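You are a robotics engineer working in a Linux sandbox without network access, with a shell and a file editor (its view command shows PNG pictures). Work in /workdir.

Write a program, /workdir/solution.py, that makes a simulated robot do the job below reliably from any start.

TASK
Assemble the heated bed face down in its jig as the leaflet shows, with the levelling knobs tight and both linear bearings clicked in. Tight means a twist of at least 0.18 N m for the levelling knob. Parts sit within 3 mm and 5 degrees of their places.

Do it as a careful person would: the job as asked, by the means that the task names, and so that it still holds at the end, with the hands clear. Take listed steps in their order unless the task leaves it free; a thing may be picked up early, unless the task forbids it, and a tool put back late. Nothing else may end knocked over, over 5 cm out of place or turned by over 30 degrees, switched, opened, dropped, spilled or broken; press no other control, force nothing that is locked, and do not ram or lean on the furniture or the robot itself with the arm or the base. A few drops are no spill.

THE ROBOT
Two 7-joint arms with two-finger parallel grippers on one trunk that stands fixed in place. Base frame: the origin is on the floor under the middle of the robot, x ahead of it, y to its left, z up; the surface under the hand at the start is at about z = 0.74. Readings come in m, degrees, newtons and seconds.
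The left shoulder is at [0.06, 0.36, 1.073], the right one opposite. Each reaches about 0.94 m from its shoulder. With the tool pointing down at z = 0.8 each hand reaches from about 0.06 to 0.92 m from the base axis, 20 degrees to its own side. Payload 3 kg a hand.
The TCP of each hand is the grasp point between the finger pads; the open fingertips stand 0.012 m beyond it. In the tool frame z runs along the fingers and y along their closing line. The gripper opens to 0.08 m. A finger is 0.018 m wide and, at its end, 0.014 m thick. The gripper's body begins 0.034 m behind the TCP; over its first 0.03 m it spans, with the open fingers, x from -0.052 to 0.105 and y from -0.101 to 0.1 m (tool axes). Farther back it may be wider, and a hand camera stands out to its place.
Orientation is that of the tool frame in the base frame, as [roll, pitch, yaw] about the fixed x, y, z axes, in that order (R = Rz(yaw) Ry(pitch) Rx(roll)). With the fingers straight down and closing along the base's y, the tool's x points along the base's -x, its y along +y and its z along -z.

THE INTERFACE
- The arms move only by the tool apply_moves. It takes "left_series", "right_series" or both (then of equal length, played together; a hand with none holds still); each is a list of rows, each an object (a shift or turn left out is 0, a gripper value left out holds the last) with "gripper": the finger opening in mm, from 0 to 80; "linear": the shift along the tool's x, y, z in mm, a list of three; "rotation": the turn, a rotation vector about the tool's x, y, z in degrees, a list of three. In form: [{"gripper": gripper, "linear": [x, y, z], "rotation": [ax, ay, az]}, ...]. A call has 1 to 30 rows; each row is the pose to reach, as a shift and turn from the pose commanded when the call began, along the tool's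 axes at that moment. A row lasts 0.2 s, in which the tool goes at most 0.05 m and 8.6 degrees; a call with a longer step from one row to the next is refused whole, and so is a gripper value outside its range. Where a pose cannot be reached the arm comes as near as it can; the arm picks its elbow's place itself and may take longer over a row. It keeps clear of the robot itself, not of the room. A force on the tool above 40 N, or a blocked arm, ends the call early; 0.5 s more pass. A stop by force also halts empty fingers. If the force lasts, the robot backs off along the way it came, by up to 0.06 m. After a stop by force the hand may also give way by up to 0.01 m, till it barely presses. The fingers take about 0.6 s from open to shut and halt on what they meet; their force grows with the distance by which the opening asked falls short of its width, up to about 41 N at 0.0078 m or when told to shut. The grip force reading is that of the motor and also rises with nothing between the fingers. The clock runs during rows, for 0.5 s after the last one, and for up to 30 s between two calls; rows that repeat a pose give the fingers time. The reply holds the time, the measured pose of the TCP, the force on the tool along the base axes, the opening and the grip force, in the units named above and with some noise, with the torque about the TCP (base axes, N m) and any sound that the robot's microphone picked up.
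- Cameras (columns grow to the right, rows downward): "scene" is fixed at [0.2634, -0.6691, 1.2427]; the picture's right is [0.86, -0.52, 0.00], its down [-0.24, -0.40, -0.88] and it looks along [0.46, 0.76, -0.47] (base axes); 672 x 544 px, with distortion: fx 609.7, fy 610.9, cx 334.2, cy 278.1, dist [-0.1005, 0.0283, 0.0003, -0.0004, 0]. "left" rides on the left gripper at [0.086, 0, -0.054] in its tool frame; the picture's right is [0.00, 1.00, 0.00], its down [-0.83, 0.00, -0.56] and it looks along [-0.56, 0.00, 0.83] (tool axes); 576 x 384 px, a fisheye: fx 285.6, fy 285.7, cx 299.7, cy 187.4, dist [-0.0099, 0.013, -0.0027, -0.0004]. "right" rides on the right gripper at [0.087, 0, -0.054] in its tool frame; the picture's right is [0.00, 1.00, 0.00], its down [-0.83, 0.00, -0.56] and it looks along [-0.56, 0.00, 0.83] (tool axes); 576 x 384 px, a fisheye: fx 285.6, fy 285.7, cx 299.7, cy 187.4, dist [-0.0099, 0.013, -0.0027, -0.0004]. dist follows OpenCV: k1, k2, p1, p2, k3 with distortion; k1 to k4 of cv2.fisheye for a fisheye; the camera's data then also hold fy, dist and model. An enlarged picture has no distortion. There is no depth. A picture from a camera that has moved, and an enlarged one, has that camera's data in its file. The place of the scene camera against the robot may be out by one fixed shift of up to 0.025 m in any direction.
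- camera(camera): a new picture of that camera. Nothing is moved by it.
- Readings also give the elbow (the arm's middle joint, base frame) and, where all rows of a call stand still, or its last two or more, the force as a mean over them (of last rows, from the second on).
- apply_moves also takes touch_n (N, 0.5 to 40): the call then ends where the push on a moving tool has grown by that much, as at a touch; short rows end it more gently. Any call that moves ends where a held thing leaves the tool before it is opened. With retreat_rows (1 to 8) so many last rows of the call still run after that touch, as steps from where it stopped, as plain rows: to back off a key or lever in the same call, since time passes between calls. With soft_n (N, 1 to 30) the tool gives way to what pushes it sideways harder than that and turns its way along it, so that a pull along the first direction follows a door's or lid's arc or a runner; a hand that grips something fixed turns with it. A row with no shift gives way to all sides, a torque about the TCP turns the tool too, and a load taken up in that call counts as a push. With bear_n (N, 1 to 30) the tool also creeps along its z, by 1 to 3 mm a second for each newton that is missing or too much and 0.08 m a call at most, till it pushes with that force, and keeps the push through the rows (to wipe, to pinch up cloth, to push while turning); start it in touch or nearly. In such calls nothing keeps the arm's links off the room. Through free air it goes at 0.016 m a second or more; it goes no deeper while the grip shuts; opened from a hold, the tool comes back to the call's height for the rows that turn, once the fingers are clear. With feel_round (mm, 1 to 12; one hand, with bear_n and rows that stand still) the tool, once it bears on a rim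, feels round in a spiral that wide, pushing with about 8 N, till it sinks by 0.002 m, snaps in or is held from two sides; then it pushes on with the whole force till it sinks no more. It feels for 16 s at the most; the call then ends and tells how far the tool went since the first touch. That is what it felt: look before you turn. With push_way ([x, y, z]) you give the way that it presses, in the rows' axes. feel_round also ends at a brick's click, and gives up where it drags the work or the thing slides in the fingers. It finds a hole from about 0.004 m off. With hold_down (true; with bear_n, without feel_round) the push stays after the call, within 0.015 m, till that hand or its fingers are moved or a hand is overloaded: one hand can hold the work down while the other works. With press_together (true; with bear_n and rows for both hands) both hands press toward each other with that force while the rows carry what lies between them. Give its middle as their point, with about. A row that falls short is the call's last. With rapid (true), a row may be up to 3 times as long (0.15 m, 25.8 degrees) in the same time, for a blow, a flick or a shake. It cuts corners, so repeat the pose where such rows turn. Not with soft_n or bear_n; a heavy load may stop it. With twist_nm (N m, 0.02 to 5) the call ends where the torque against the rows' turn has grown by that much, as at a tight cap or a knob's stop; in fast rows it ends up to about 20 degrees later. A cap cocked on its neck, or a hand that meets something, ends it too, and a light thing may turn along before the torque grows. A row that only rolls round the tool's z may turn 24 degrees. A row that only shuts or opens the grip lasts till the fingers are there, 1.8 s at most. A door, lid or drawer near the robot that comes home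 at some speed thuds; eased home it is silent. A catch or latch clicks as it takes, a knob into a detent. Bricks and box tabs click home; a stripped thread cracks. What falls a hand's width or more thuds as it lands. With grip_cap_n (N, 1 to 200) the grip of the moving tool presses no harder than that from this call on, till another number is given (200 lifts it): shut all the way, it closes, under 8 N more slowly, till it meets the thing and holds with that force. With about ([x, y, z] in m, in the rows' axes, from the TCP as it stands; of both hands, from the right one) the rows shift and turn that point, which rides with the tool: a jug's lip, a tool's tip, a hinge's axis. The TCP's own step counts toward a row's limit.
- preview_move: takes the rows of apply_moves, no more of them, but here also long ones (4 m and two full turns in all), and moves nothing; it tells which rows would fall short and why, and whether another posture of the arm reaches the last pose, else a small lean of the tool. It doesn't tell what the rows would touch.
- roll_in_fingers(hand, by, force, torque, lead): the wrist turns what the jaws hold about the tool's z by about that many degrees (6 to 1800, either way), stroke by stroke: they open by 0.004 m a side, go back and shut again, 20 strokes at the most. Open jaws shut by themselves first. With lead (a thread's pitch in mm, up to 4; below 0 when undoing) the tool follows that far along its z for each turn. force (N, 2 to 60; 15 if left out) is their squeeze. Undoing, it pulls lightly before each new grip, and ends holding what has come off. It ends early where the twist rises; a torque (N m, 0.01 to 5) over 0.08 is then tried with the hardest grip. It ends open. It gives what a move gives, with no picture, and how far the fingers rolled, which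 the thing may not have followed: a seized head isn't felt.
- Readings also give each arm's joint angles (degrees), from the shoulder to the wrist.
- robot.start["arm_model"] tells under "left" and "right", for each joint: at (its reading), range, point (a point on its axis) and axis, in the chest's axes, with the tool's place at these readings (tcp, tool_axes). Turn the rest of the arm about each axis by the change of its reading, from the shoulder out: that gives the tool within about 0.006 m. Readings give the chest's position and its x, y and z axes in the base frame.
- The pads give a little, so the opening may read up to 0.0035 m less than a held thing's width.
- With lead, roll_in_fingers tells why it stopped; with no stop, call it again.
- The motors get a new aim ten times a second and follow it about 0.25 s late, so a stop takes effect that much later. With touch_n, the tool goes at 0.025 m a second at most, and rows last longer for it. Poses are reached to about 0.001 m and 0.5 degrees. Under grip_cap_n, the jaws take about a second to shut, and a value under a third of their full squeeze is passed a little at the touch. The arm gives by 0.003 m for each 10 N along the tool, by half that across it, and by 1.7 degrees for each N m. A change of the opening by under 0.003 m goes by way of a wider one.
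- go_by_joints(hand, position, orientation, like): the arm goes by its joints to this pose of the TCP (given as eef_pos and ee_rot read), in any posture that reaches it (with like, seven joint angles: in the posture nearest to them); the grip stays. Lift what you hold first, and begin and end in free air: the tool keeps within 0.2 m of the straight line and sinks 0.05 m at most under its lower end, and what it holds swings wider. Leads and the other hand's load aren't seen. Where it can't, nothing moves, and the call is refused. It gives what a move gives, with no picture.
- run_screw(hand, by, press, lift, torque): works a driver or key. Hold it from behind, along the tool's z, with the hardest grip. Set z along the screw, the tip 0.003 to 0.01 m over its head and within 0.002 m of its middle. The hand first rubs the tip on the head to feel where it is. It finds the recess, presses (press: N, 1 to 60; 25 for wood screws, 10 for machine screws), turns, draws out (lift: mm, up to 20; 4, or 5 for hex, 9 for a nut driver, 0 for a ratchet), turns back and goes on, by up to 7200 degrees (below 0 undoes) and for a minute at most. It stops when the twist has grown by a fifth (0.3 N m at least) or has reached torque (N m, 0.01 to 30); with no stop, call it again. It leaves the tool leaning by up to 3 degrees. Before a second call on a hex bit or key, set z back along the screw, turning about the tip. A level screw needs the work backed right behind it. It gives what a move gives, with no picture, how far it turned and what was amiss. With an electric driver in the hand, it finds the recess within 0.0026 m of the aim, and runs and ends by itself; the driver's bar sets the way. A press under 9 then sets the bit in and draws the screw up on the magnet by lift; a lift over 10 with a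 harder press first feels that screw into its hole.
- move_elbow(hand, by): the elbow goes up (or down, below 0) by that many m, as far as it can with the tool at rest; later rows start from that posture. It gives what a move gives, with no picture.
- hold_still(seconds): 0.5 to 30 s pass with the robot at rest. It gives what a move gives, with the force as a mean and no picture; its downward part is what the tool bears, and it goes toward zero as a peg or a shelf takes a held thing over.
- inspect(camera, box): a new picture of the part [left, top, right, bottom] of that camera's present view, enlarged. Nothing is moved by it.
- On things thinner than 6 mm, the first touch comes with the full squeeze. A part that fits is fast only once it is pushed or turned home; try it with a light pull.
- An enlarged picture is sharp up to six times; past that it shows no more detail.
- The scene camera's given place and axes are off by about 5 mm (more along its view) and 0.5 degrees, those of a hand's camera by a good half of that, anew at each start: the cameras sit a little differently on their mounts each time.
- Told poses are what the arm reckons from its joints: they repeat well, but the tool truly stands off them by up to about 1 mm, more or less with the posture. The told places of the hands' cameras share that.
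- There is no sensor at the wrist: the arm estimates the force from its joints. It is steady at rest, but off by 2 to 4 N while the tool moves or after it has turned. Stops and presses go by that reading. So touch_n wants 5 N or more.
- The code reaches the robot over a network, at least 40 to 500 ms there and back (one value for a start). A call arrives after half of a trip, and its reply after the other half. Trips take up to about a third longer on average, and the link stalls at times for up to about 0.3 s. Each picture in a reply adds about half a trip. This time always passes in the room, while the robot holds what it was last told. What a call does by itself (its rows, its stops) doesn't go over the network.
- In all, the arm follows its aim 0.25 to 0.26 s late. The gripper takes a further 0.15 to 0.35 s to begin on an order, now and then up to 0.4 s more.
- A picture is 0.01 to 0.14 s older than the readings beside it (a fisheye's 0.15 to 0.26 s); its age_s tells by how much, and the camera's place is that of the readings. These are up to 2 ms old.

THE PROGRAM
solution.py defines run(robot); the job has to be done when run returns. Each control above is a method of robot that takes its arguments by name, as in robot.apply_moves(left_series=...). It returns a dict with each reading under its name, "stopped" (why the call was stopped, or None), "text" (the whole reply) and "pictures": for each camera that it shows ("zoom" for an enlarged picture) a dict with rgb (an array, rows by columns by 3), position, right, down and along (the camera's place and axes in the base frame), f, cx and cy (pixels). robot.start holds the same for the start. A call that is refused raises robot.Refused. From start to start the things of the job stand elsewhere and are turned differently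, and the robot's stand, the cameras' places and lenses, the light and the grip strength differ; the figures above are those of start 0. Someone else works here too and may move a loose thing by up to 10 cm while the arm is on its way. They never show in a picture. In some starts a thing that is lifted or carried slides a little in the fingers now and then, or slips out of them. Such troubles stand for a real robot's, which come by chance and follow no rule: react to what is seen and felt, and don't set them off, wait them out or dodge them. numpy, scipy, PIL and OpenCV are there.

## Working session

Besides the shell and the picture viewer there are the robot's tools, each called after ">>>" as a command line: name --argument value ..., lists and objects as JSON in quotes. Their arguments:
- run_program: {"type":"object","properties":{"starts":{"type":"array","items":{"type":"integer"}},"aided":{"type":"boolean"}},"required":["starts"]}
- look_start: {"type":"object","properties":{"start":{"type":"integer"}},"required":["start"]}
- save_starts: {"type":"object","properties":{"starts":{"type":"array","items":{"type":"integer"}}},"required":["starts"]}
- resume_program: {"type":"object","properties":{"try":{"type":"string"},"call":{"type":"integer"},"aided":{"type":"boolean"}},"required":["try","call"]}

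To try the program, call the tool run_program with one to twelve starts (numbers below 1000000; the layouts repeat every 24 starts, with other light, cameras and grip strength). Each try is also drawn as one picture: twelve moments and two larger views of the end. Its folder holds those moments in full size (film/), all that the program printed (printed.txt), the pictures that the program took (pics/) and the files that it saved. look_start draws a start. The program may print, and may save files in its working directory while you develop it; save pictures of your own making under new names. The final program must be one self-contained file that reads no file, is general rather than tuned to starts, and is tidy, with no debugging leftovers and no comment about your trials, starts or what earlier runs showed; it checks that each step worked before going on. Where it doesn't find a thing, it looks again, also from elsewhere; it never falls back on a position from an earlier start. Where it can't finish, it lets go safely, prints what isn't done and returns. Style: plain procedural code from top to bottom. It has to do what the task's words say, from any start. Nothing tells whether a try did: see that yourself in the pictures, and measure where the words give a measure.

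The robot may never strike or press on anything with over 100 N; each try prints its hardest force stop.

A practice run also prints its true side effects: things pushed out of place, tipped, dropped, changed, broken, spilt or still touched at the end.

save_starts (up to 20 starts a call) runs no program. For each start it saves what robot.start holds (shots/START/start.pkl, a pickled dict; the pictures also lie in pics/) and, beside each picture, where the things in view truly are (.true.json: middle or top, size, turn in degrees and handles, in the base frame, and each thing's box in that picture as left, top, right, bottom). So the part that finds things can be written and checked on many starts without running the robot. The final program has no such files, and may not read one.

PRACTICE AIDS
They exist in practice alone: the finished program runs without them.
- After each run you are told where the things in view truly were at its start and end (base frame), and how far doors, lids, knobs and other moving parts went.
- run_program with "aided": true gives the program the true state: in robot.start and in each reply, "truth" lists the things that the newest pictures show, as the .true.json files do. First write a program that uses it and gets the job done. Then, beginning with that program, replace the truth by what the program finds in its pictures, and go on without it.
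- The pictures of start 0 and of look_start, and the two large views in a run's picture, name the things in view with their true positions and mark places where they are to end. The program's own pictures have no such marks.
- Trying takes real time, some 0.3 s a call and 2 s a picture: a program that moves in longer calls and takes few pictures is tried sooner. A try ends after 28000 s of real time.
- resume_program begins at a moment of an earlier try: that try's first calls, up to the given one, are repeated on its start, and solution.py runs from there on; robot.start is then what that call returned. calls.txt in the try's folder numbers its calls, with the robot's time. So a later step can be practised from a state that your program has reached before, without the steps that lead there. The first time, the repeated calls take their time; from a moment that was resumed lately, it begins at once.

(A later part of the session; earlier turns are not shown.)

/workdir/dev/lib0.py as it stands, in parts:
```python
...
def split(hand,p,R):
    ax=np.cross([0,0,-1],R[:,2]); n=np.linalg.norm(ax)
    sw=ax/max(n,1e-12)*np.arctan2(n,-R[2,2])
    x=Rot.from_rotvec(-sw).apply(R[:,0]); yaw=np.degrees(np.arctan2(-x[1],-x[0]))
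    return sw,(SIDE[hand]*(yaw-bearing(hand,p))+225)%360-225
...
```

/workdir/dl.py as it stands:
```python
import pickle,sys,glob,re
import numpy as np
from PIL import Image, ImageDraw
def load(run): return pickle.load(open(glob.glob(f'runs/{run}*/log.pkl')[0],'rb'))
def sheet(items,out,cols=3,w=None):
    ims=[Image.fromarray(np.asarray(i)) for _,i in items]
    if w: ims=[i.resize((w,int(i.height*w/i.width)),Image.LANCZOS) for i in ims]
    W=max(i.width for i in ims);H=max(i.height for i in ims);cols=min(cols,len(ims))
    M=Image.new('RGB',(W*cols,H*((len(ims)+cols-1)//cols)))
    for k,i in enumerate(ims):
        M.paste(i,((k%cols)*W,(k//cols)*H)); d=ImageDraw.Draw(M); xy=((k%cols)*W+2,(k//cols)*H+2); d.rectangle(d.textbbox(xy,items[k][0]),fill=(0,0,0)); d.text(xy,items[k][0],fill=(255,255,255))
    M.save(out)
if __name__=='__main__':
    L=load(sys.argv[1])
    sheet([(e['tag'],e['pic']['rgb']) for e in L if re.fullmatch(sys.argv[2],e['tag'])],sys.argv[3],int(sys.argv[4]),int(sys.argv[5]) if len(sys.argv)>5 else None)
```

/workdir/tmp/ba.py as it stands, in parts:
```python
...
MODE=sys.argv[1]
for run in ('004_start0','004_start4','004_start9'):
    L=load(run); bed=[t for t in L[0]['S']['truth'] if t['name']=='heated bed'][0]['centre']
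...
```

View /workdir/tmp/a.png

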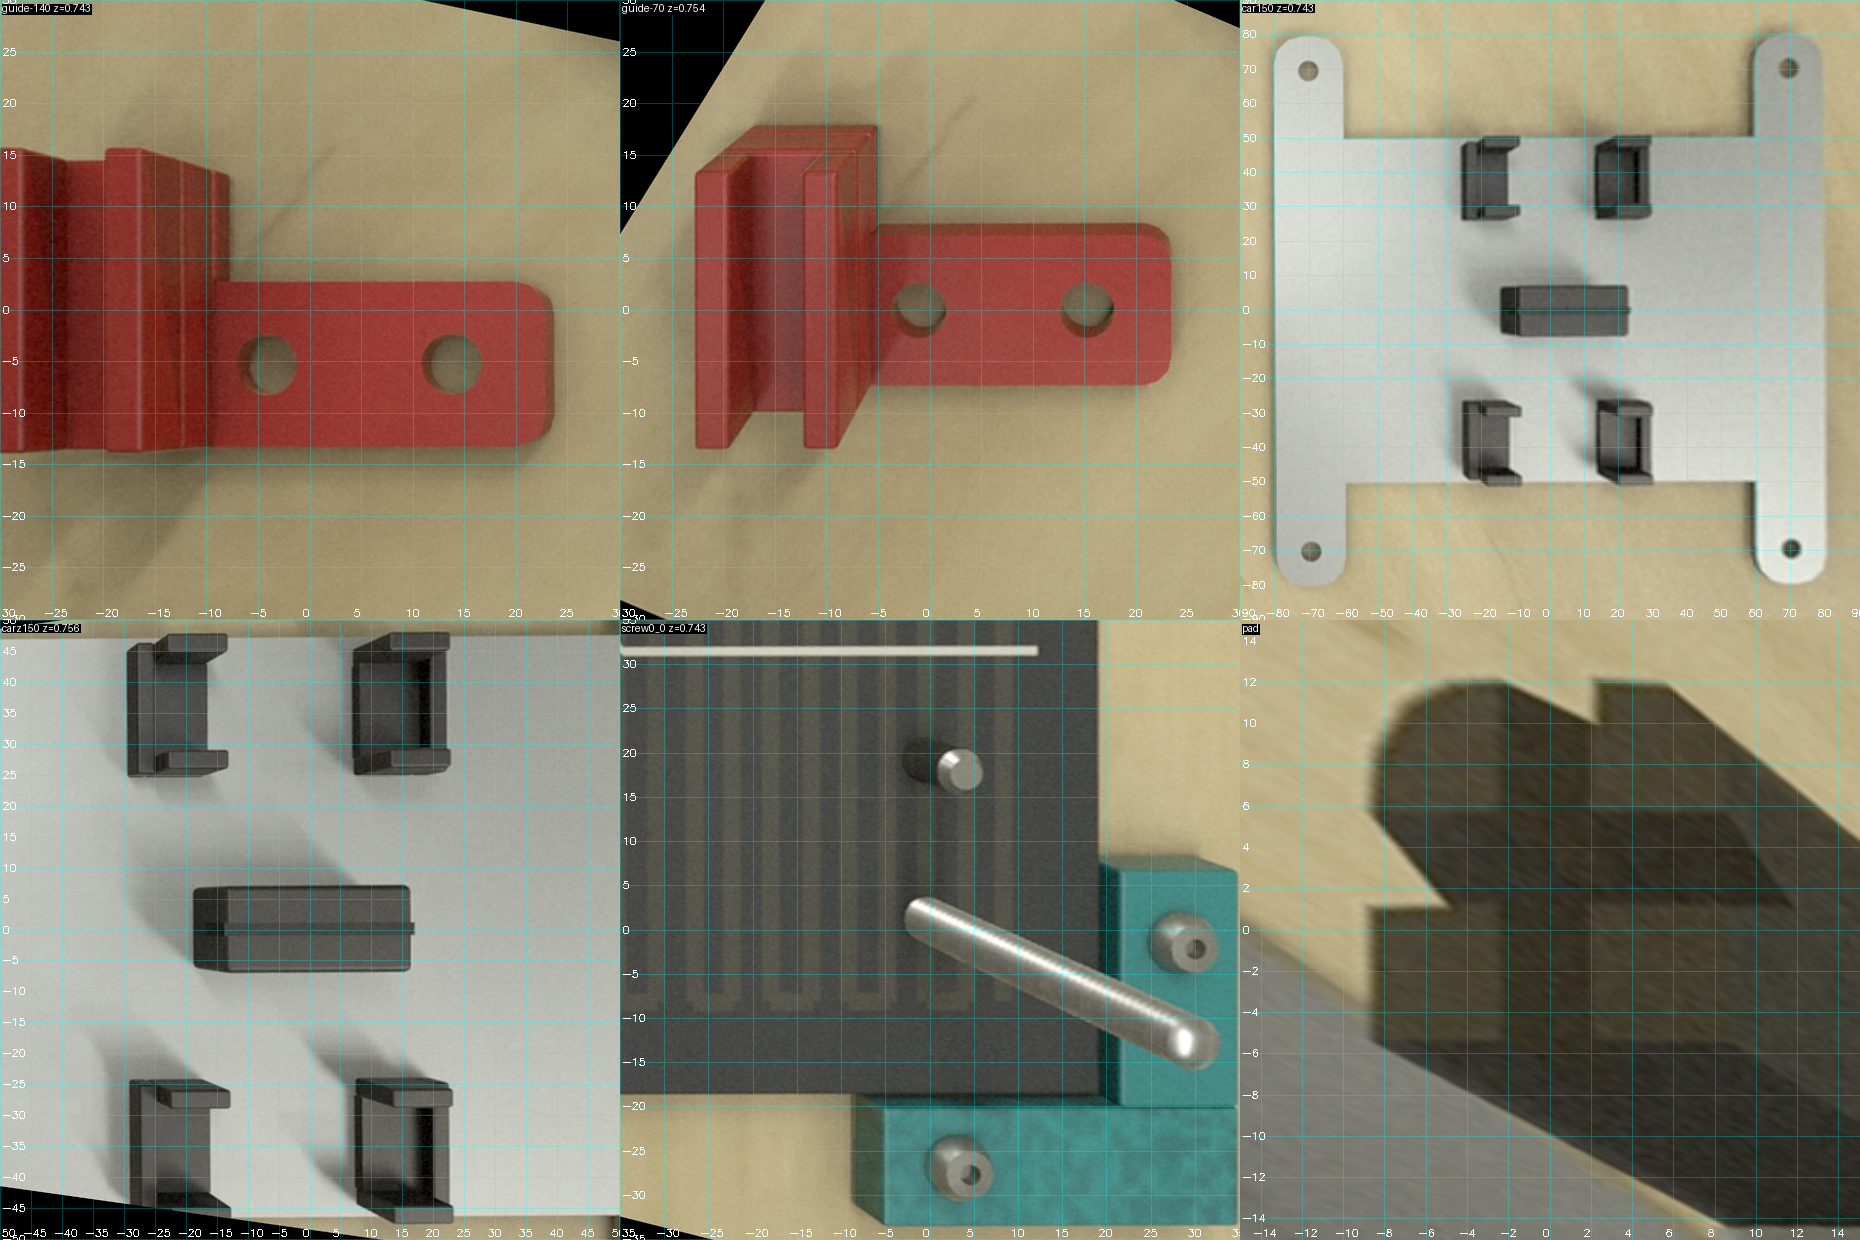

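```bash
cd /workdir; mkdir -p src; cat > tmp/v0.py <<'EOF'
import cv2
import numpy as np
from scipy.spatial.transform import Rotation
inv = np.linalg.inv
norm = np.linalg.norm
def frame(at=(0, 0, 0), yaw=0.0, turn=(0, 0, 0)):
    pose = np.eye(4)
    pose[:3, :3] = (Rotation.from_rotvec(turn, degrees=True) * Rotation.from_euler('z', yaw, degrees=True)).as_matrix()
    pose[:3, 3] = at
    return pose
def apply(pose, points):
    return np.asarray(points, float) @ pose[:3, :3].T + pose[:3, 3]
def rotvec(pose):
    return Rotation.from_matrix(pose[:3, :3]).as_rotvec(degrees=True)
def circle(radius, x=0.0, y=0.0, count=48):
    angle = np.arange(count) * 2 * np.pi / count
    return np.c_[x + radius * np.cos(angle), y + radius * np.sin(angle)]
def rectangle(x0, x1, y0, y1, radius=0.0):
    corners = [(x1 - radius, y1 - radius), (x0 + radius, y1 - radius), (x0 + radius, y0 + radius), (x1 - radius, y0 + radius)]
    arc = np.linspace(0, np.pi / 2, 7 if radius else 1)
    return np.array([(x + radius * np.cos(a), y + radius * np.sin(a)) for k, (x, y) in enumerate(corners) for a in arc + k * np.pi / 2])
def prism(outer, z0, z1, holes=(), pose=np.eye(4), spacing=1.0):
    loops = [outer] + [hole[::-1] for hole in holes]
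    faces = [[apply(pose, np.c_[loop, np.full(len(loop), z)]) for loop in loops] for z in (z0, z1)]
    up = np.array([0.0, 0.0, 1.0])
    edges = []
    for loop in loops:
        low, high = (np.c_[loop, np.full(len(loop), z)] for z in (z0, z1))
        out = np.cross(low - np.roll(low, 1, 0), up)
        out /= norm(out, axis=1, keepdims=True)
        for i in range(len(loop)):
            faces.append([apply(pose, [low[i - 1], low[i], high[i], high[i - 1]])])
            for a, b, other in ((low[i - 1], low[i], -up), (high[i - 1], high[i], up), (low[i - 1], high[i - 1], out[i - 1])):
                count = max(1, round(norm(b - a) / spacing))
                edges += [(a + (b - a) * (k + 0.5) / count, (b - a) / norm(b - a), out[i], other) for k in range(count)]
    edges = np.array(edges) @ pose[:3, :3].T
    edges[:, 0] += pose[:3, 3]
    return dict(faces=faces, edges=edges)
def solid(*prisms):
    return dict(faces=sum((p['faces'] for p in prisms), []), edges=np.concatenate([p['edges'] for p in prisms]))
def project(view, points):
    local = apply(inv(view['eye']), points)
    if view['dist'] is None:
        flat = local[..., :2] / np.maximum(local[..., 2:], 1.0)
    else:
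        off = norm(local[..., :2], axis=-1, keepdims=True) + 1e-9
        angle = np.arctan2(off, local[..., 2:])
        flat = local[..., :2] / off * angle * np.polyval([*view['dist'][::-1], 1], np.minimum(angle, 1.3) ** 2)
    return flat * view['f'] + view['centre']
def silhouette(view, shape, pose):
    mask = np.zeros(view['rgb'].shape[:2], np.uint8)
    loops = [loop for face in shape['faces'] for loop in face]
    pixels = np.int32(np.round(np.clip(project(view, apply(pose, np.concatenate(loops))), -2e4, 2e4) * 16))
    loops = iter(np.split(pixels, np.cumsum([len(loop) for loop in loops])))
    for face in shape['faces']:
        cv2.fillPoly(mask, [next(loops) for _ in face], 1, shift=4)
    return mask
def sample(image, pixels, outside=None):
    grid = np.float32(pixels).reshape(len(pixels), -1, 2)
    border = dict(borderMode=cv2.BORDER_REPLICATE) if outside is None else dict(borderValue=outside)
    return cv2.remap(image, grid, None, cv2.INTER_LINEAR, **border).reshape(pixels.shape[:-1] + image.shape[2:])
def outline(view, shape, pose):
    point, along, first, second = shape['edges'].transpose(1, 0, 2)
    sight = point - apply(inv(pose), view['eye'][:3, 3])
    rim = (sight * first).sum(1) * (sight * second).sum(1) < 0
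    point, along, out = point[rim], along[rim], (first + second)[rim]
    pixel = project(view, apply(pose, point))
    normal = (project(view, apply(pose, point + 0.1 * along)) - pixel)[:, ::-1] * [1, -1]
    normal *= np.sign((normal * (project(view, apply(pose, point + 0.1 * out)) - pixel)).sum(1, keepdims=True))
    normal /= norm(normal, axis=1, keepdims=True) + 1e-12
    seen = (sample(silhouette(view, shape, pose), pixel + 2 * normal, 1) == 0) & (sample(view['hidden'], pixel, 1) == 0)
    return point[seen], pixel[seen], normal[seen]
def find_steps(image, pixel, normal, span):
    """Along each normal, where the image drops most steeply (changes most, if it has channels), and by how much."""
    width = max(0.8, span / 6)
    offset = np.arange(-span - 3 * width, span + 3 * width + 0.01, width / 3)
    profile = sample(image, pixel[:, None] + offset[:, None] * normal[:, None])
    drop = -gaussian_filter1d(profile, 3, axis=1, order=1)[:, 9:-9] * 7.5
    drop, offset = drop if drop.ndim == 2 else norm(drop, axis=2), offset[9:-9]
    peak = (drop[:, 1:-1] >= drop[:, :-2]) & (drop[:, 1:-1] > drop[:, 2:])
    rating = np.where(peak, drop[:, 1:-1], 0) * np.exp(-0.7 * (offset[1:-1] / span) ** 2)
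    best, each = rating.argmax(1) + 1, np.arange(len(pixel))
    before, top, after = (drop[each, best + k] for k in (-1, 0, 1))
    fine = np.clip(0.5 * (before - after) / np.minimum(before - 2 * top + after, -1e-9), -0.5, 0.5)
    return offset[best] + fine * width / 3, np.where(rating.max(1) > 0, top, 0)
from scipy.ndimage import gaussian_filter1d
def fit(sights, guess, doubt, spans=(24, 12, 8, 5, 3, 3)):
    change, doubt = np.zeros(6), np.array(doubt, float) + 1e-6
    posed = lambda c: guess @ frame(c[:3], turn=c[3:])
    for span in spans:
        pose = posed(change)
        slopes, misses, strengths = [], [], []
        for view, image, shape in sights:
            point, pixel, normal = outline(view, shape, pose)
            if len(point):
                miss, strength = find_steps(image, pixel, normal, span)
                moved = [project(view, apply(posed(change + 0.01 * unit), point)) - pixel for unit in np.eye(6)]
                slopes.append((np.array(moved) * normal).sum(2).T * 100)
                misses.append(miss)
                strengths.append(strength)
        if not misses:
            return guess, 0.0
        slope, miss = np.concatenate(slopes), np.concatenate(misses)
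        trust = np.clip((np.concatenate(strengths) - 0.05) / 0.2, 0, 1)
        step = np.zeros(6)
        for scale in span * np.array([1, 0.6, 0.4, 0.3, 0.25, 0.25]):
            weight = trust / (1 + ((miss - slope @ step) / scale) ** 2) ** 2 * 30 / len(miss) / (span / 3) ** 2
            step = np.linalg.solve(slope.T * weight @ slope + np.diag(doubt ** -2), slope.T * weight @ miss - change / doubt ** 2)
        change += step
    return posed(change), float(np.mean((abs(miss - slope @ step) < 2) & (trust > 0.1)))
def tints(rgb):
    level = np.log(cv2.GaussianBlur(rgb.astype(np.float32), (0, 0), 0.8) + 8)
    return level[..., 1], level[..., 0] - level[..., 1], level[..., 2] - level[..., 1]
MOUNT = frame((86, 0, -54), 90, (0, -34.2, 0))
EOF
cat > tmp/t1.py <<'EOF'
import sys; sys.path[:0]=['.','tmp']
from v0 import *
from dl import *
np.set_printoptions(precision=2,suppress=True,linewidth=200)
CAL={'0':[3.6,.77,1.77,.35,.04,.05],'4':[2.43,1.14,1.19,-.03,.12,-.23],'9':[.37,0,-1.48,0,.13,-.15]}
def mk(e,c=None,M=None):
    h=e['hand'];T=np.eye(4);T[:3,:3]=Rotation.from_euler('xyz',e['S'][h+'_ee_rot'],degrees=True).as_matrix();T[:3,3]=np.array(e['S'][h+'_eef_pos'])*1000
    p=e['pic']
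    if M is None: M=MOUNT@frame(c[:3],turn=c[3:])
    return dict(rgb=p['rgb'],tool=T,eye=T@M,f=p['f'],centre=np.array([p['cx'],p['cy']]),dist=None,hidden=np.zeros(p['rgb'].shape[:2],np.uint8),gap=e['S'][h+'_finger_gap']*1000)
def draw(v,shape,T,im=None):
    im=(255*(v['rgb']/255)**.7).astype(np.uint8) if im is None else im
    for p in outline(v,shape,T)[1]: cv2.circle(im,tuple(np.int32(p*16).tolist()),14,(0,255,0),-1,cv2.LINE_AA,4)
    return im
def six(T): return np.r_[T[:3,3],rotvec(T)]
def bedshape(half=90,th=3):
    s=prism(rectangle(-half,half,-half,half),3-th,3,spacing=3); P=s['edges'][:,0]; s['edges']=s['edges'][np.abs(P[:,:2]).min(1)<56]; return s
SQ=prism(rectangle(-10.85,10.85,-10.85,10.85),3,3.01)
def screw(x,y,r=2.4): return solid(prism(circle(r,x,y,24),3,34.6),prism(circle(r*.707,x,y,24),34.6,34.6+r*.707))
if __name__=='__main__':
  out=[]
  for s in '049':
    L={e['tag']:e for e in load('004_start'+s)}; bed=np.array([t for t in L['start']['S']['truth'] if t['name']=='heated bed'][0]['centre'])*1000; B=frame((bed[0],bed[1],740))
    for y in (40,-20,-90,-160):
        v=mk(L[f'bed{y}'],CAL[s]); l,u,w=tints(v['rgb'])
        T,q=fit([(v,-l,bedshape())],B,[5,5,5,1,1,2]); T2,q2=fit([(v,u-w,SQ)],T,[5,5,0,0,0,2],(8,5,3))
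        sc=[six(inv(T)@fit([(v,np.dstack([l,u,w]),screw(70*a,70*b))],T,[1,1,0,0,0,0],(3,3,3))[0])[:2] for a,b in [(1,-1),(1,1),(-1,1),(-1,-1)]]
        print(s,y,six(inv(B)@T),round(q,2),six(inv(T)@T2)[[0,1,5]],*sc)
        if y==-20 and s=='0': out.append(('bed',draw(v,bedshape(),T)))
    for k,(a,b) in enumerate([(1,-1),(1,1),(-1,1),(-1,-1)]):
      r=[]
      for ab in 'ab':
        v=mk(L[f'screw{ab}{k}'],CAL[s]); l,u,w=tints(v['rgb']); sh=screw(70*a,70*b)
        T,q=fit([(v,np.dstack([l,u,w]),sh)],B,[2,2,0,0,0,0],(12,8,5,3,3)); r+=[six(inv(B)@T)[:2],round(q,2)]
        if s=='0' and ab=='b' and k<3: out.append(('s',draw(v,sh,T)))
      print('  screw',k,*r)
  sheet(out,'tmp/a.png',4,480)
EOF
python3 tmp/t1.py
```

```text
0 40 [-0.13  0.26 -1.23 -0.05  0.32  0.19] 1.0 [-0.69  0.82  0.12] [-0.42 -0.02] [-0.02  0.74] [0.08 0.6 ] [-0.18  0.74]
0 -20 [-0.12  0.12 -0.99 -0.02  0.31  0.1 ] 1.0 [-0.69  0.54  0.04] [-0.08 -0.19] [-0.09  0.63] [0.02 0.5 ] [0.31 0.34]
0 -90 [-0.38  0.18 -1.03  0.05 -0.09  0.15] 1.0 [ 0.18  0.26 -0.04] [ 1.04 -0.04] [-0.56  0.2 ] [-0.32  0.45] [ 0.   -0.01]
0 -160 [ 0.02  0.39 -1.09  0.08 -0.2   0.07] 1.0 [0.35 0.6  0.02] [0.47 0.1 ] [0.09 0.82] [-0.1   0.69] [-0.54  0.17]
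  screw 0 [ 0.42 -0.4 ] 0.62 [ 0.47 -0.06] 0.53
  screw 1 [ 0.69 -0.22] 0.64 [-0.14  0.82] 0.7
  screw 2 [0.07 0.34] 0.58 [-0.08  0.49] 0.65
  screw 3 [-0.43 -0.21] 0.51 [0.37 0.27] 0.62
4 40 [ 0.43  0.35 -0.44 -0.11  0.2   0.36] 1.0 [-0.61  0.73  0.11] [-0.45 -0.02] [-0.01  0.59] [-0.02  0.67] [-0.12  0.41]
4 -20 [-0.01  0.12 -0.64 -0.01  0.3   0.32] 1.0 [-0.58  0.5   0.15] [-0.13 -0.19] [-0.14  0.46] [0.09 0.56] [0.28 0.28]
4 -90 [-0.12  0.58 -0.68  0.12 -0.05  0.4 ] 1.0 [ 0.03  0.2  -0.07] [0.96 0.07] [-0.67  0.19] [-0.15  0.34] [-0.    0.03]
4 -160 [ 0.46  0.08 -0.48  0.11 -0.12  0.37] 1.0 [0.21 0.55 0.04] [0.44 0.12] [0.08 0.73] [-0.39  0.7 ] [-0.42  0.11]
  screw 0 [0.14 0.09] 0.55 [0.46 0.57] 0.62
  screw 1 [-0.07 -0.51] 0.69 [0.59 0.25] 0.61
  screw 2 [-0.37  0.27] 0.86 [0.07 0.34] 0.7
  screw 3 [-0.07  0.7 ] 0.61 [-1.39  0.66] 0.54
9 40 [ 0.3   0.33 -1.05 -0.11  0.19  0.17] 1.0 [-0.74  0.85  0.12] [-0.38  0.07] [0.17 0.42] [-0.05  0.81] [0.02 0.49]
9 -20 [-0.5   0.29 -1.9   0.02  0.3   0.04] 1.0 [-0.72  0.6   0.05] [ 0.14 -0.19] [-0.08  0.49] [0.15 0.61] [0.39 0.29]
9 -90 [-0.53  0.26 -1.32  0.04 -0.03  0.04] 1.0 [0.19 0.28 0.04] [ 0.74 -0.04] [-0.6  0.2] [-0.33  0.37] [ 0.01 -0.08]
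9 -160 [ 0.06  0.39 -1.25  0.11 -0.14 -0.01] 1.0 [0.36 0.64 0.02] [0.39 0.15] [-0.06  0.74] [-0.34  0.72] [-0.32  0.07]
  screw 0 [ 0.21 -0.27] 0.55 [-0.13  0.57] 0.52
  screw 1 [0.49 0.56] 0.67 [-0.51  0.79] 0.85
  screw 2 [ 0.48 -0.5 ] 0.74 [-0.36  0.67] 0.71
  screw 3 [ 0.17 -0.71] 0.85 [-0.04  0.3 ] 0.66
```

View /workdir/tmp/a.png

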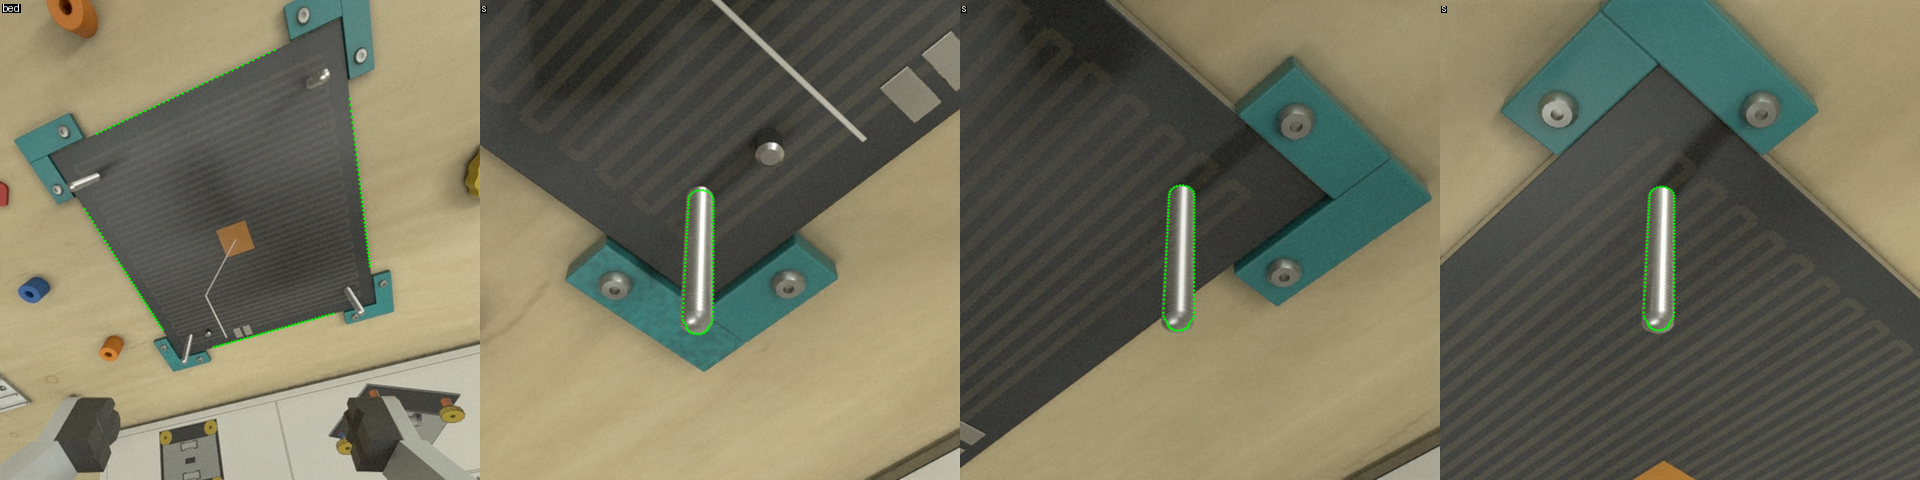

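```bash
cd /workdir; cat > tmp/t2.py <<'EOF'
from t1 import *
def lum(v):
    g=v['rgb'].astype(np.float32)[...,1]; return g/np.percentile(g,80)
for th in (0.01,0.5):
  print('th',th)
  for s in '049':
    L={e['tag']:e for e in load('004_start'+s)}; bed=np.array([t for t in L['start']['S']['truth'] if t['name']=='heated bed'][0]['centre'])*1000; B=frame((bed[0],bed[1],740))
    for y in (40,-20,-90,-160):
        v=mk(L[f'bed{y}'],CAL[s]); l,u,w=tints(v['rgb'])
        T,q=fit([(v,-lum(v),bedshape(90,th))],B,[5,5,5,1,1,2]); T2,q2=fit([(v,u-w,SQ)],T,[5,5,0,0,0,2],(8,5,3))
        T3,q3=fit([(v,lum(v)[...,None].repeat(2,2),solid(*[screw(70*a,70*b) for a,b in [(1,-1),(1,1),(-1,1),(-1,-1)]]))],T,[1,1,0,0,0,1],(3,3,3))
        print(s,y,six(inv(B)@T),round(q,2),six(inv(T)@T2)[[0,1,5]],six(inv(T)@T3)[[0,1,5]])
L={e['tag']:e for e in load('004_start9')}
sheet([('',L['screwb1']['pic']['rgb'][300:440,200:340]),('',L['screwb0']['pic']['rgb'][120:260,230:370]),('',L['screwa2']['pic']['rgb'][150:400,150:400])],'tmp/a.png',3,450)
EOF
python3 tmp/t2.py
```

```text
th 0.01
0 40 [-0.19  0.28 -0.94 -0.03  0.19  0.18] 1.0 [-0.69  0.72  0.12] [-0.06  0.06 -0.12]
0 -20 [-0.17  0.16 -0.68 -0.04  0.2   0.11] 1.0 [-0.73  0.53  0.03] [0.07 0.13 0.02]
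0 -90 [-0.37  0.22 -0.62  0.06 -0.05  0.13] 1.0 [ 0.13  0.35 -0.06] [ 0.44  0.18 -0.07]
0 -160 [ 0.03  0.41 -0.74  0.07 -0.11  0.08] 1.0 [ 0.44  0.6  -0.  ] [0.14 0.5  0.08]
4 40 [ 0.37  0.36 -0.18 -0.07  0.07  0.34] 1.0 [-0.6   0.64  0.12] [-0.06 -0.02 -0.07]
4 -20 [-0.04  0.14 -0.34 -0.02  0.21  0.33] 1.0 [-0.62  0.49  0.15] [0.1  0.05 0.01]
4 -90 [-0.11  0.6  -0.3   0.14 -0.01  0.38] 1.0 [-0.02  0.3  -0.07] [ 0.31  0.19 -0.05]
4 -160 [ 0.46  0.11 -0.17  0.08 -0.05  0.37] 1.0 [0.29 0.54 0.03] [0.17 0.48 0.1 ]
9 40 [ 0.25  0.36 -0.8  -0.09  0.07  0.15] 1.0 [-0.74  0.75  0.13] [-0.01  0.01 -0.02]
9 -20 [-0.53  0.33 -1.64  0.    0.2   0.04] 1.0 [-0.75  0.59  0.06] [ 0.1   0.02 -0.01]
9 -90 [-0.51  0.28 -0.96  0.05  0.02  0.02] 1.0 [0.12 0.37 0.02] [ 0.35  0.17 -0.08]
9 -160 [ 0.05  0.42 -0.96  0.1  -0.06 -0.01] 1.0 [0.44 0.64 0.03] [0.06 0.48 0.11]
th 0.5
0 40 [-0.19  0.28 -0.94 -0.03  0.19  0.18] 1.0 [-0.69  0.72  0.12] [-0.06  0.06 -0.12]
0 -20 [-0.17  0.16 -0.68 -0.04  0.2   0.11] 1.0 [-0.73  0.53  0.03] [0.07 0.13 0.02]
0 -90 [-0.37  0.22 -0.62  0.06 -0.05  0.13] 1.0 [ 0.13  0.35 -0.06] [ 0.44  0.18 -0.07]
0 -160 [ 0.03  0.41 -0.74  0.07 -0.11  0.08] 1.0 [ 0.44  0.6  -0.  ] [0.14 0.5  0.08]
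4 40 [ 0.37  0.36 -0.18 -0.07  0.07  0.34] 1.0 [-0.6   0.64  0.12] [-0.06 -0.02 -0.07]
4 -20 [-0.04  0.14 -0.34 -0.02  0.21  0.33] 1.0 [-0.62  0.49  0.15] [0.1  0.05 0.01]
4 -90 [-0.11  0.6  -0.3   0.14 -0.01  0.38] 1.0 [-0.02  0.3  -0.07] [ 0.31  0.19 -0.05]
4 -160 [ 0.46  0.11 -0.17  0.08 -0.05  0.37] 1.0 [0.29 0.54 0.03] [0.17 0.48 0.1 ]
9 40 [ 0.25  0.36 -0.8  -0.09  0.07  0.15] 1.0 [-0.74  0.75  0.13] [-0.01  0.01 -0.02]
9 -20 [-0.53  0.33 -1.64  0.    0.2   0.04] 1.0 [-0.75  0.59  0.06] [ 0.1   0.02 -0.01]
9 -90 [-0.51  0.28 -0.96  0.05  0.02  0.02] 1.0 [0.12 0.37 0.02] [ 0.35  0.17 -0.08]
9 -160 [ 0.05  0.42 -0.96  0.1  -0.06 -0.01] 1.0 [0.44 0.64 0.03] [0.06 0.48 0.11]
```

View /workdir/tmp/a.png

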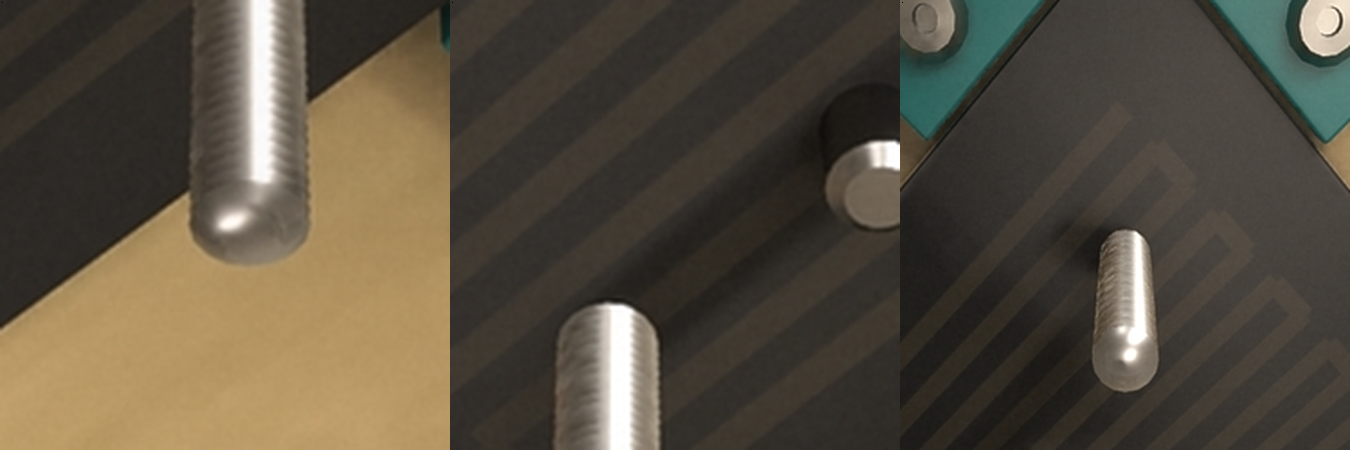

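```bash
cd /workdir; cat > tmp/t3.py <<'EOF'
from t1 import *
def lum(v):
    g=v['rgb'].astype(np.float32)[...,1]; return g/np.percentile(g,80)
def back(v,px,z):
    d=np.c_[(px-v['centre'])/v['f'],np.ones(len(px))]@v['eye'][:3,:3].T; o=v['eye'][:3,3]
    return o+d*((z-o[2])/d[:,2])[:,None]
if __name__=='__main__':
 out=[]
 for s in '09':
    L={e['tag']:e for e in load('004_start'+s)}; bed=np.array([t for t in L['start']['S']['truth'] if t['name']=='heated bed'][0]['centre'])*1000; B=frame((bed[0],bed[1],740))
    for tag in ['bed40','bed-20','bed-90','bed-160','sqa-20','sqb-20','sqa-160']:
        v=mk(L[tag],CAL[s]); l,u,w=tints(v['rgb']); r=[]
        for sh,im in ([(bedshape(90,.01),-lum(v))] if tag[0]=='b' else [])+[(SQ,u-w)]:
            T,q=fit([(v,im,sh)],B,[5,5,0,0,0,2],(8,5,3))
            P,px,n=outline(v,sh,T); m,st=find_steps(im,px,n,4); X=back(v,px+n*m[:,None],743)-B[:3,3]
            h=abs(P[:,0]).max()-.01
            r.append(np.array([np.median(X[P[:,a]*g>h,a]) for a in (0,1) for g in (1,-1)]))
        print(s,tag,*r,v['f'],v['centre'])
        if tag=='bed-90' and s=='9':
            for X in [(0,90,3),(0,-90,3),(90,0,3),(0,0,3)]:
                c=np.int32(project(v,apply(B,X))); out.append((str(X),v['rgb'][c[1]-20:c[1]+20,c[0]-20:c[0]+20].repeat(8,0).repeat(8,1)))
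 sheet(out,'tmp/a.png',4)
EOF
python3 tmp/t3.py
```

```text
0 bed40 [ 88.9  -90.09  89.63 -89.49] [ 11.16 -11.94  11.6  -11.3 ] 348.0 [288.2 371.6]
0 bed-20 [ 89.07 -90.09  89.95 -89.46] [ 11.15 -11.92  11.61 -11.39] 346.6 [289.4 373.2]
0 bed-90 [ 89.4  -90.05  90.21 -89.2 ] [ 10.9  -11.83  11.62 -11.22] 345.2 [288.3 371.2]
0 bed-160 [ 89.97 -89.26  90.17 -89.11] [ 11.53 -11.69  11.9  -11.21] 345.2 [288.3 370.4]
0 sqa-20 [ 10.81 -11.14  10.92 -11.  ] 1753.4 [285.8 552.7]
0 sqb-20 [ 11.56 -10.49  11.04 -10.41] 2002.8 [285.5 103.1]
0 sqa-160 [ 10.71 -11.23  11.08 -10.83] 1729.5 [285.9 571.9]
9 bed40 [ 89.61 -89.63  89.7  -89.51] [ 11.65 -11.52  11.73 -11.26] 347.9 [283.7 371.9]
9 bed-20 [ 87.92 -90.4   89.84 -88.75] [ 10.45 -12.6   11.89 -11.02] 346.6 [287.1 369.8]
9 bed-90 [ 89.06 -90.1   90.22 -88.87] [ 10.77 -12.    11.82 -10.95] 346.6 [284.8 370.8]
9 bed-160 [ 89.99 -89.15  90.16 -88.95] [ 11.63 -11.59  11.98 -11.13] 346.6 [287.1 370.7]
9 sqa-20 [ 10.5  -11.32  11.34 -10.46] 1758.3 [279.4 543.8]
9 sqb-20 [ 10.6  -11.3   11.08 -10.77] 2002.8 [278.2  81.3]
9 sqa-160 [ 10.63 -11.28  11.11 -10.78] 1755.9 [272.7 547.1]
```

View /workdir/tmp/a.png

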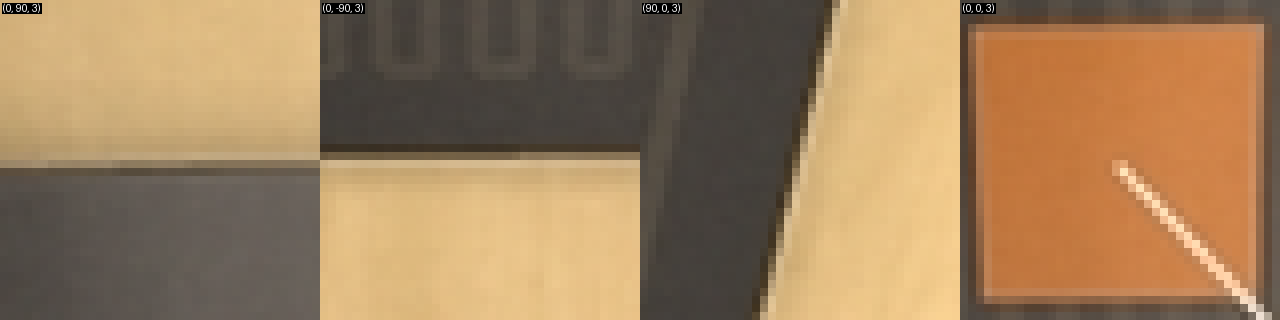

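```bash
cd /workdir; cat > tmp/t4.py <<'EOF'
from t3 import *
def pads(gap,th=9.5,hx=8.7,z0=-5.4):
    prof=np.r_[rectangle(-hx,hx,-9,12,5)[:14],[[-hx,z0],[hx,z0]]]
    return solid(*[prism(prof,a,a+th,pose=frame(turn=(90,0,0))) for a in (gap/2,-gap/2-th)])
def knob(r=19.2,a=.8,z0=3,z1=13):
    c=circle(1,count=96); return prism(c*(r+a*np.cos(np.arange(96)*np.pi/4))[:,None],z0,z1)
def guide(x0=-37,x1=-23,y1=18.8,w=3.3,zf=8,zb=3,r=2.95):
    return solid(prism(rectangle(-37,9,-8,8,4),0,3,[circle(r,0,0,24),circle(r,-18,0,24)]),prism(rectangle(x0,x1,-8,y1),zb,zf),prism(rectangle(x0,x0+w,-8,y1),zf,14),prism(rectangle(x1-w,x1,-8,y1),zf,14))
if __name__=='__main__':
  out=[]
  for s in '049':
    L={e['tag']:e for e in load('004_start'+s)}
    for h in ('left','right'):
      for tags in (['80_-1','80_1'],['30_0']):
        V=[mk(L['fing'+h+t],CAL[s] if h=='left' else [0]*6) for t in tags]
        T,q=fit([(v,-tints(v['rgb'])[0],pads(v['gap'])) for v in V],V[0]['tool'],[4,4,4,0,0,0],(60,40,24,12,8,5,3,3))
        print(s,h,tags,six(inv(V[0]['tool'])@T),q)
        if s=='0' and h=='left': out.append(('',draw(V[0],pads(V[0]['gap']),T)))
  L={e['tag']:e for e in load('003')}
  for t in ('knobA','knobB'):
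    v=mk(L[t],CAL['0']); l,u,w=tints(v['rgb'])
    T,q=fit([(v,-w,knob())],frame((548,261,740),-138),[3,3,0,0,0,10]); print(six(T),q); out.append(('',draw(v,knob(),T)))
  for t in ('spA','spB'):
    v=mk(L[t],CAL['0']); l,u,w=tints(v['rgb']); sh=prism(circle(8),.3,17.7)
    T,q=fit([(v,u,sh)],frame((569,107,740)),[3,3,0,0,0,0]); print(six(T),q)
  out.append(('',draw(v,sh,T)))
  for t in ('guide0','guide-70','guide-140','guide70'):
    v=mk(L[t],CAL['0']); l,u,w=tints(v['rgb']); sh=guide()
    T,q=fit([(v,u,sh)],frame((605,-6,740),43)@frame((13.9,-5.3,0)),[3,3,0,0,0,5]); print(six(T),q)
    if t!='guide70': out.append(('',draw(v,sh,T)))
  sheet(out,'tmp/a.png',4,480)
EOF
python3 tmp/t4.py
```

```text
0 left ['80_-1', '80_1'] [-0.13  0.04  0.03 -0.   -0.    0.  ] 0.6875
0 left ['30_0'] [ 0.09  0.05 -0.01 -0.   -0.    0.  ] 0.74375
0 right ['80_-1', '80_1'] [ 4.58 -0.98  0.88  0.    0.   -0.  ] 0.60625
0 right ['30_0'] [ 4.49 -1.07  0.98  0.   -0.   -0.  ] 0.70625
4 left ['80_-1', '80_1'] [-0.17  0.22  0.14 -0.   -0.    0.  ] 0.6375
4 left ['30_0'] [ 0.07  0.22 -0.02  0.   -0.   -0.  ] 0.6875
4 right ['80_-1', '80_1'] [-0.68  1.85 -0.25  0.   -0.    0.  ] 0.6875
4 right ['30_0'] [-0.41  1.78 -0.44 -0.   -0.   -0.  ] 0.75
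9 left ['80_-1', '80_1'] [-0.12  0.04  0.35 -0.   -0.    0.  ] 0.69375
9 left ['30_0'] [-0.17  0.02  0.38  0.   -0.   -0.  ] 0.7375
9 right ['80_-1', '80_1'] [-0.91  0.36 -0.13  0.   -0.   -0.  ] 0.68125
9 right ['30_0'] [-1.4   0.28  0.14 -0.   -0.    0.  ] 0.7215189873417721
[ 548.63  261.49  740.      0.     -0.   -137.36] 0.9
[ 549.3   260.77  740.      0.     -0.   -137.45] 0.6491228070175439
[569.5  107.05 740.    -0.     0.    -0.  ] 1.0
[569.27 107.08 740.    -0.    -0.    -0.  ] 1.0
[618.93   0.   740.    -0.    -0.    43.29] 0.7251184834123223
[619.22  -0.5  740.    -0.    -0.    42.61] 0.8302752293577982
[618.67  -0.47 740.     0.    -0.    43.07] 0.7192982456140351
[619.13   0.5  740.     0.    -0.    43.19] 0.7980295566502463
```

View /workdir/tmp/a.png

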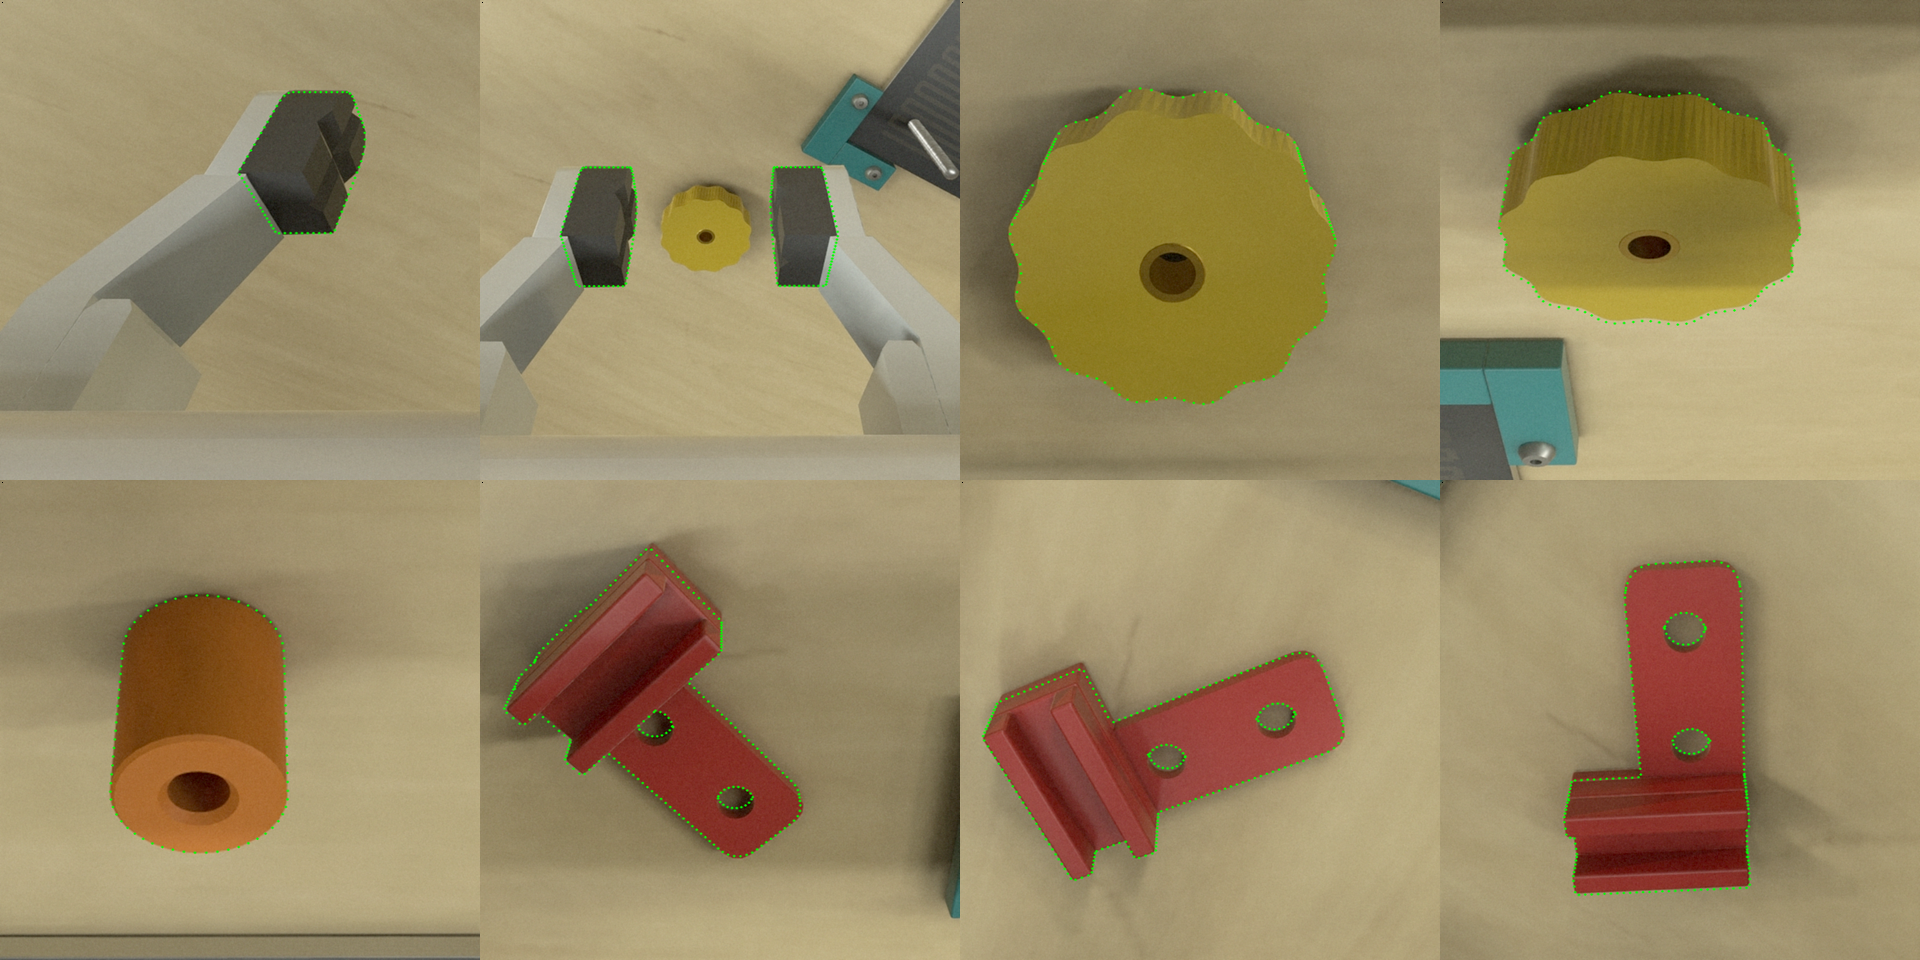

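```bash
cd /workdir; cat > tmp/t5.py <<'EOF'
from t4 import *
def cost(items,make,par):
    tot=[];Ts=[]
    sh=make(**par)
    for v,im,T0,d in items:
        T,q=fit([(v,im,sh)],T0,d,(8,4,3,3)); P,px,n=outline(v,sh,T); m,st=find_steps(im,px,n,6)
        tot.append(np.minimum(abs(m),4).mean()); Ts.append(T)
    return np.mean(tot),Ts
def tune(items,make,par):
    items=[(v,im,fit([(v,im,make(**par))],T,d)[0],d) for v,im,T,d in items]
    best,Ts=cost(items,make,par)
    for st in (0.8,0.4,0.2,0.1):
        for k in par:
            for sg in (1,-1):
                for _ in range(4):
                    p=dict(par); p[k]=round(p[k]+sg*st,2); c,T=cost(items,make,p)
                    if c<best-.002: best,par,Ts=c,p,T
                    else: break
    print(par,best,*[six(T) for T in Ts],sep='\n  '); return [('',draw(i[0],make(**par),T)) for i,T in zip(items,Ts)]
def guide(x0=-37,x1=-23,y1=18.8,w=3.3,zf=8,r=2.95,hw=8,xe=9,th=3,cr=4,zh=1.2):
    return solid(prism(rectangle(-37,xe,-hw,hw,cr),0,zh,[circle(4.5,0,0,24),circle(4.5,-18,0,24)]),prism(rectangle(-37,xe,-hw,hw,cr),zh,th,[circle(r,0,0,24),circle(r,-18,0,24)]),prism(rectangle(x0,x1,-hw,y1),0,zf),prism(rectangle(x0,x0+w,-hw,y1),zf,14),prism(rectangle(x1-w,x1,-hw,y1),zf,14))
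L={e['tag']:e for e in load('003')}
V=lambda t: mk(L[t],CAL['0'])
def lin(v,a,b):
    f=cv2.GaussianBlur(v['rgb'].astype(np.float32),(0,0),.8); return 3*(f[...,a]-f[...,b])/(f.sum(2)+20)
out=tune([(V(t),lin(V(t),1,2),frame((548.6,261,740),-137.4),[3,3,2,0,0,10]) for t in('knobA','knobB')],knob,dict(r=19.2,a=.8,z0=3))
out+=tune([(V(t),lin(V(t),0,1),frame((619,0,740),43),[3,3,.1,0,0,10]) for t in('guide0','guide-70','guide-140','guide70')],guide,dict(x0=-37,x1=-23,y1=18.8,w=3.3,zf=8,r=2.95,hw=8,xe=9,th=3,cr=4,zh=1.25))[1:3]
sheet(out,'tmp/a.png',4,400)
EOF
python3 tmp/t5.py 2>&1 | tail -30
```

```text
{'r': 20.0, 'a': 0.8, 'z0': 3.1}
  0.6889047379283688
  [ 549.87  261.27  737.28   -0.      0.   -137.35]
  [ 553.61  260.61  737.13   -0.      0.   -137.34]
{'x0': -36.7, 'x1': -23.2, 'y1': 18.8, 'w': 3.0, 'zf': 7.6, 'r': 2.85, 'hw': 8, 'xe': 9, 'th': 3, 'cr': 3.2, 'zh': 3.05}
  0.5393293427926233
  [618.98   0.   740.    -0.     0.    43.05]
  [619.07  -0.56 740.01  -0.    -0.    43.05]
  [618.71  -0.43 739.99   0.    -0.    43.05]
  [619.16   0.5  740.03   0.     0.    43.2 ]
```

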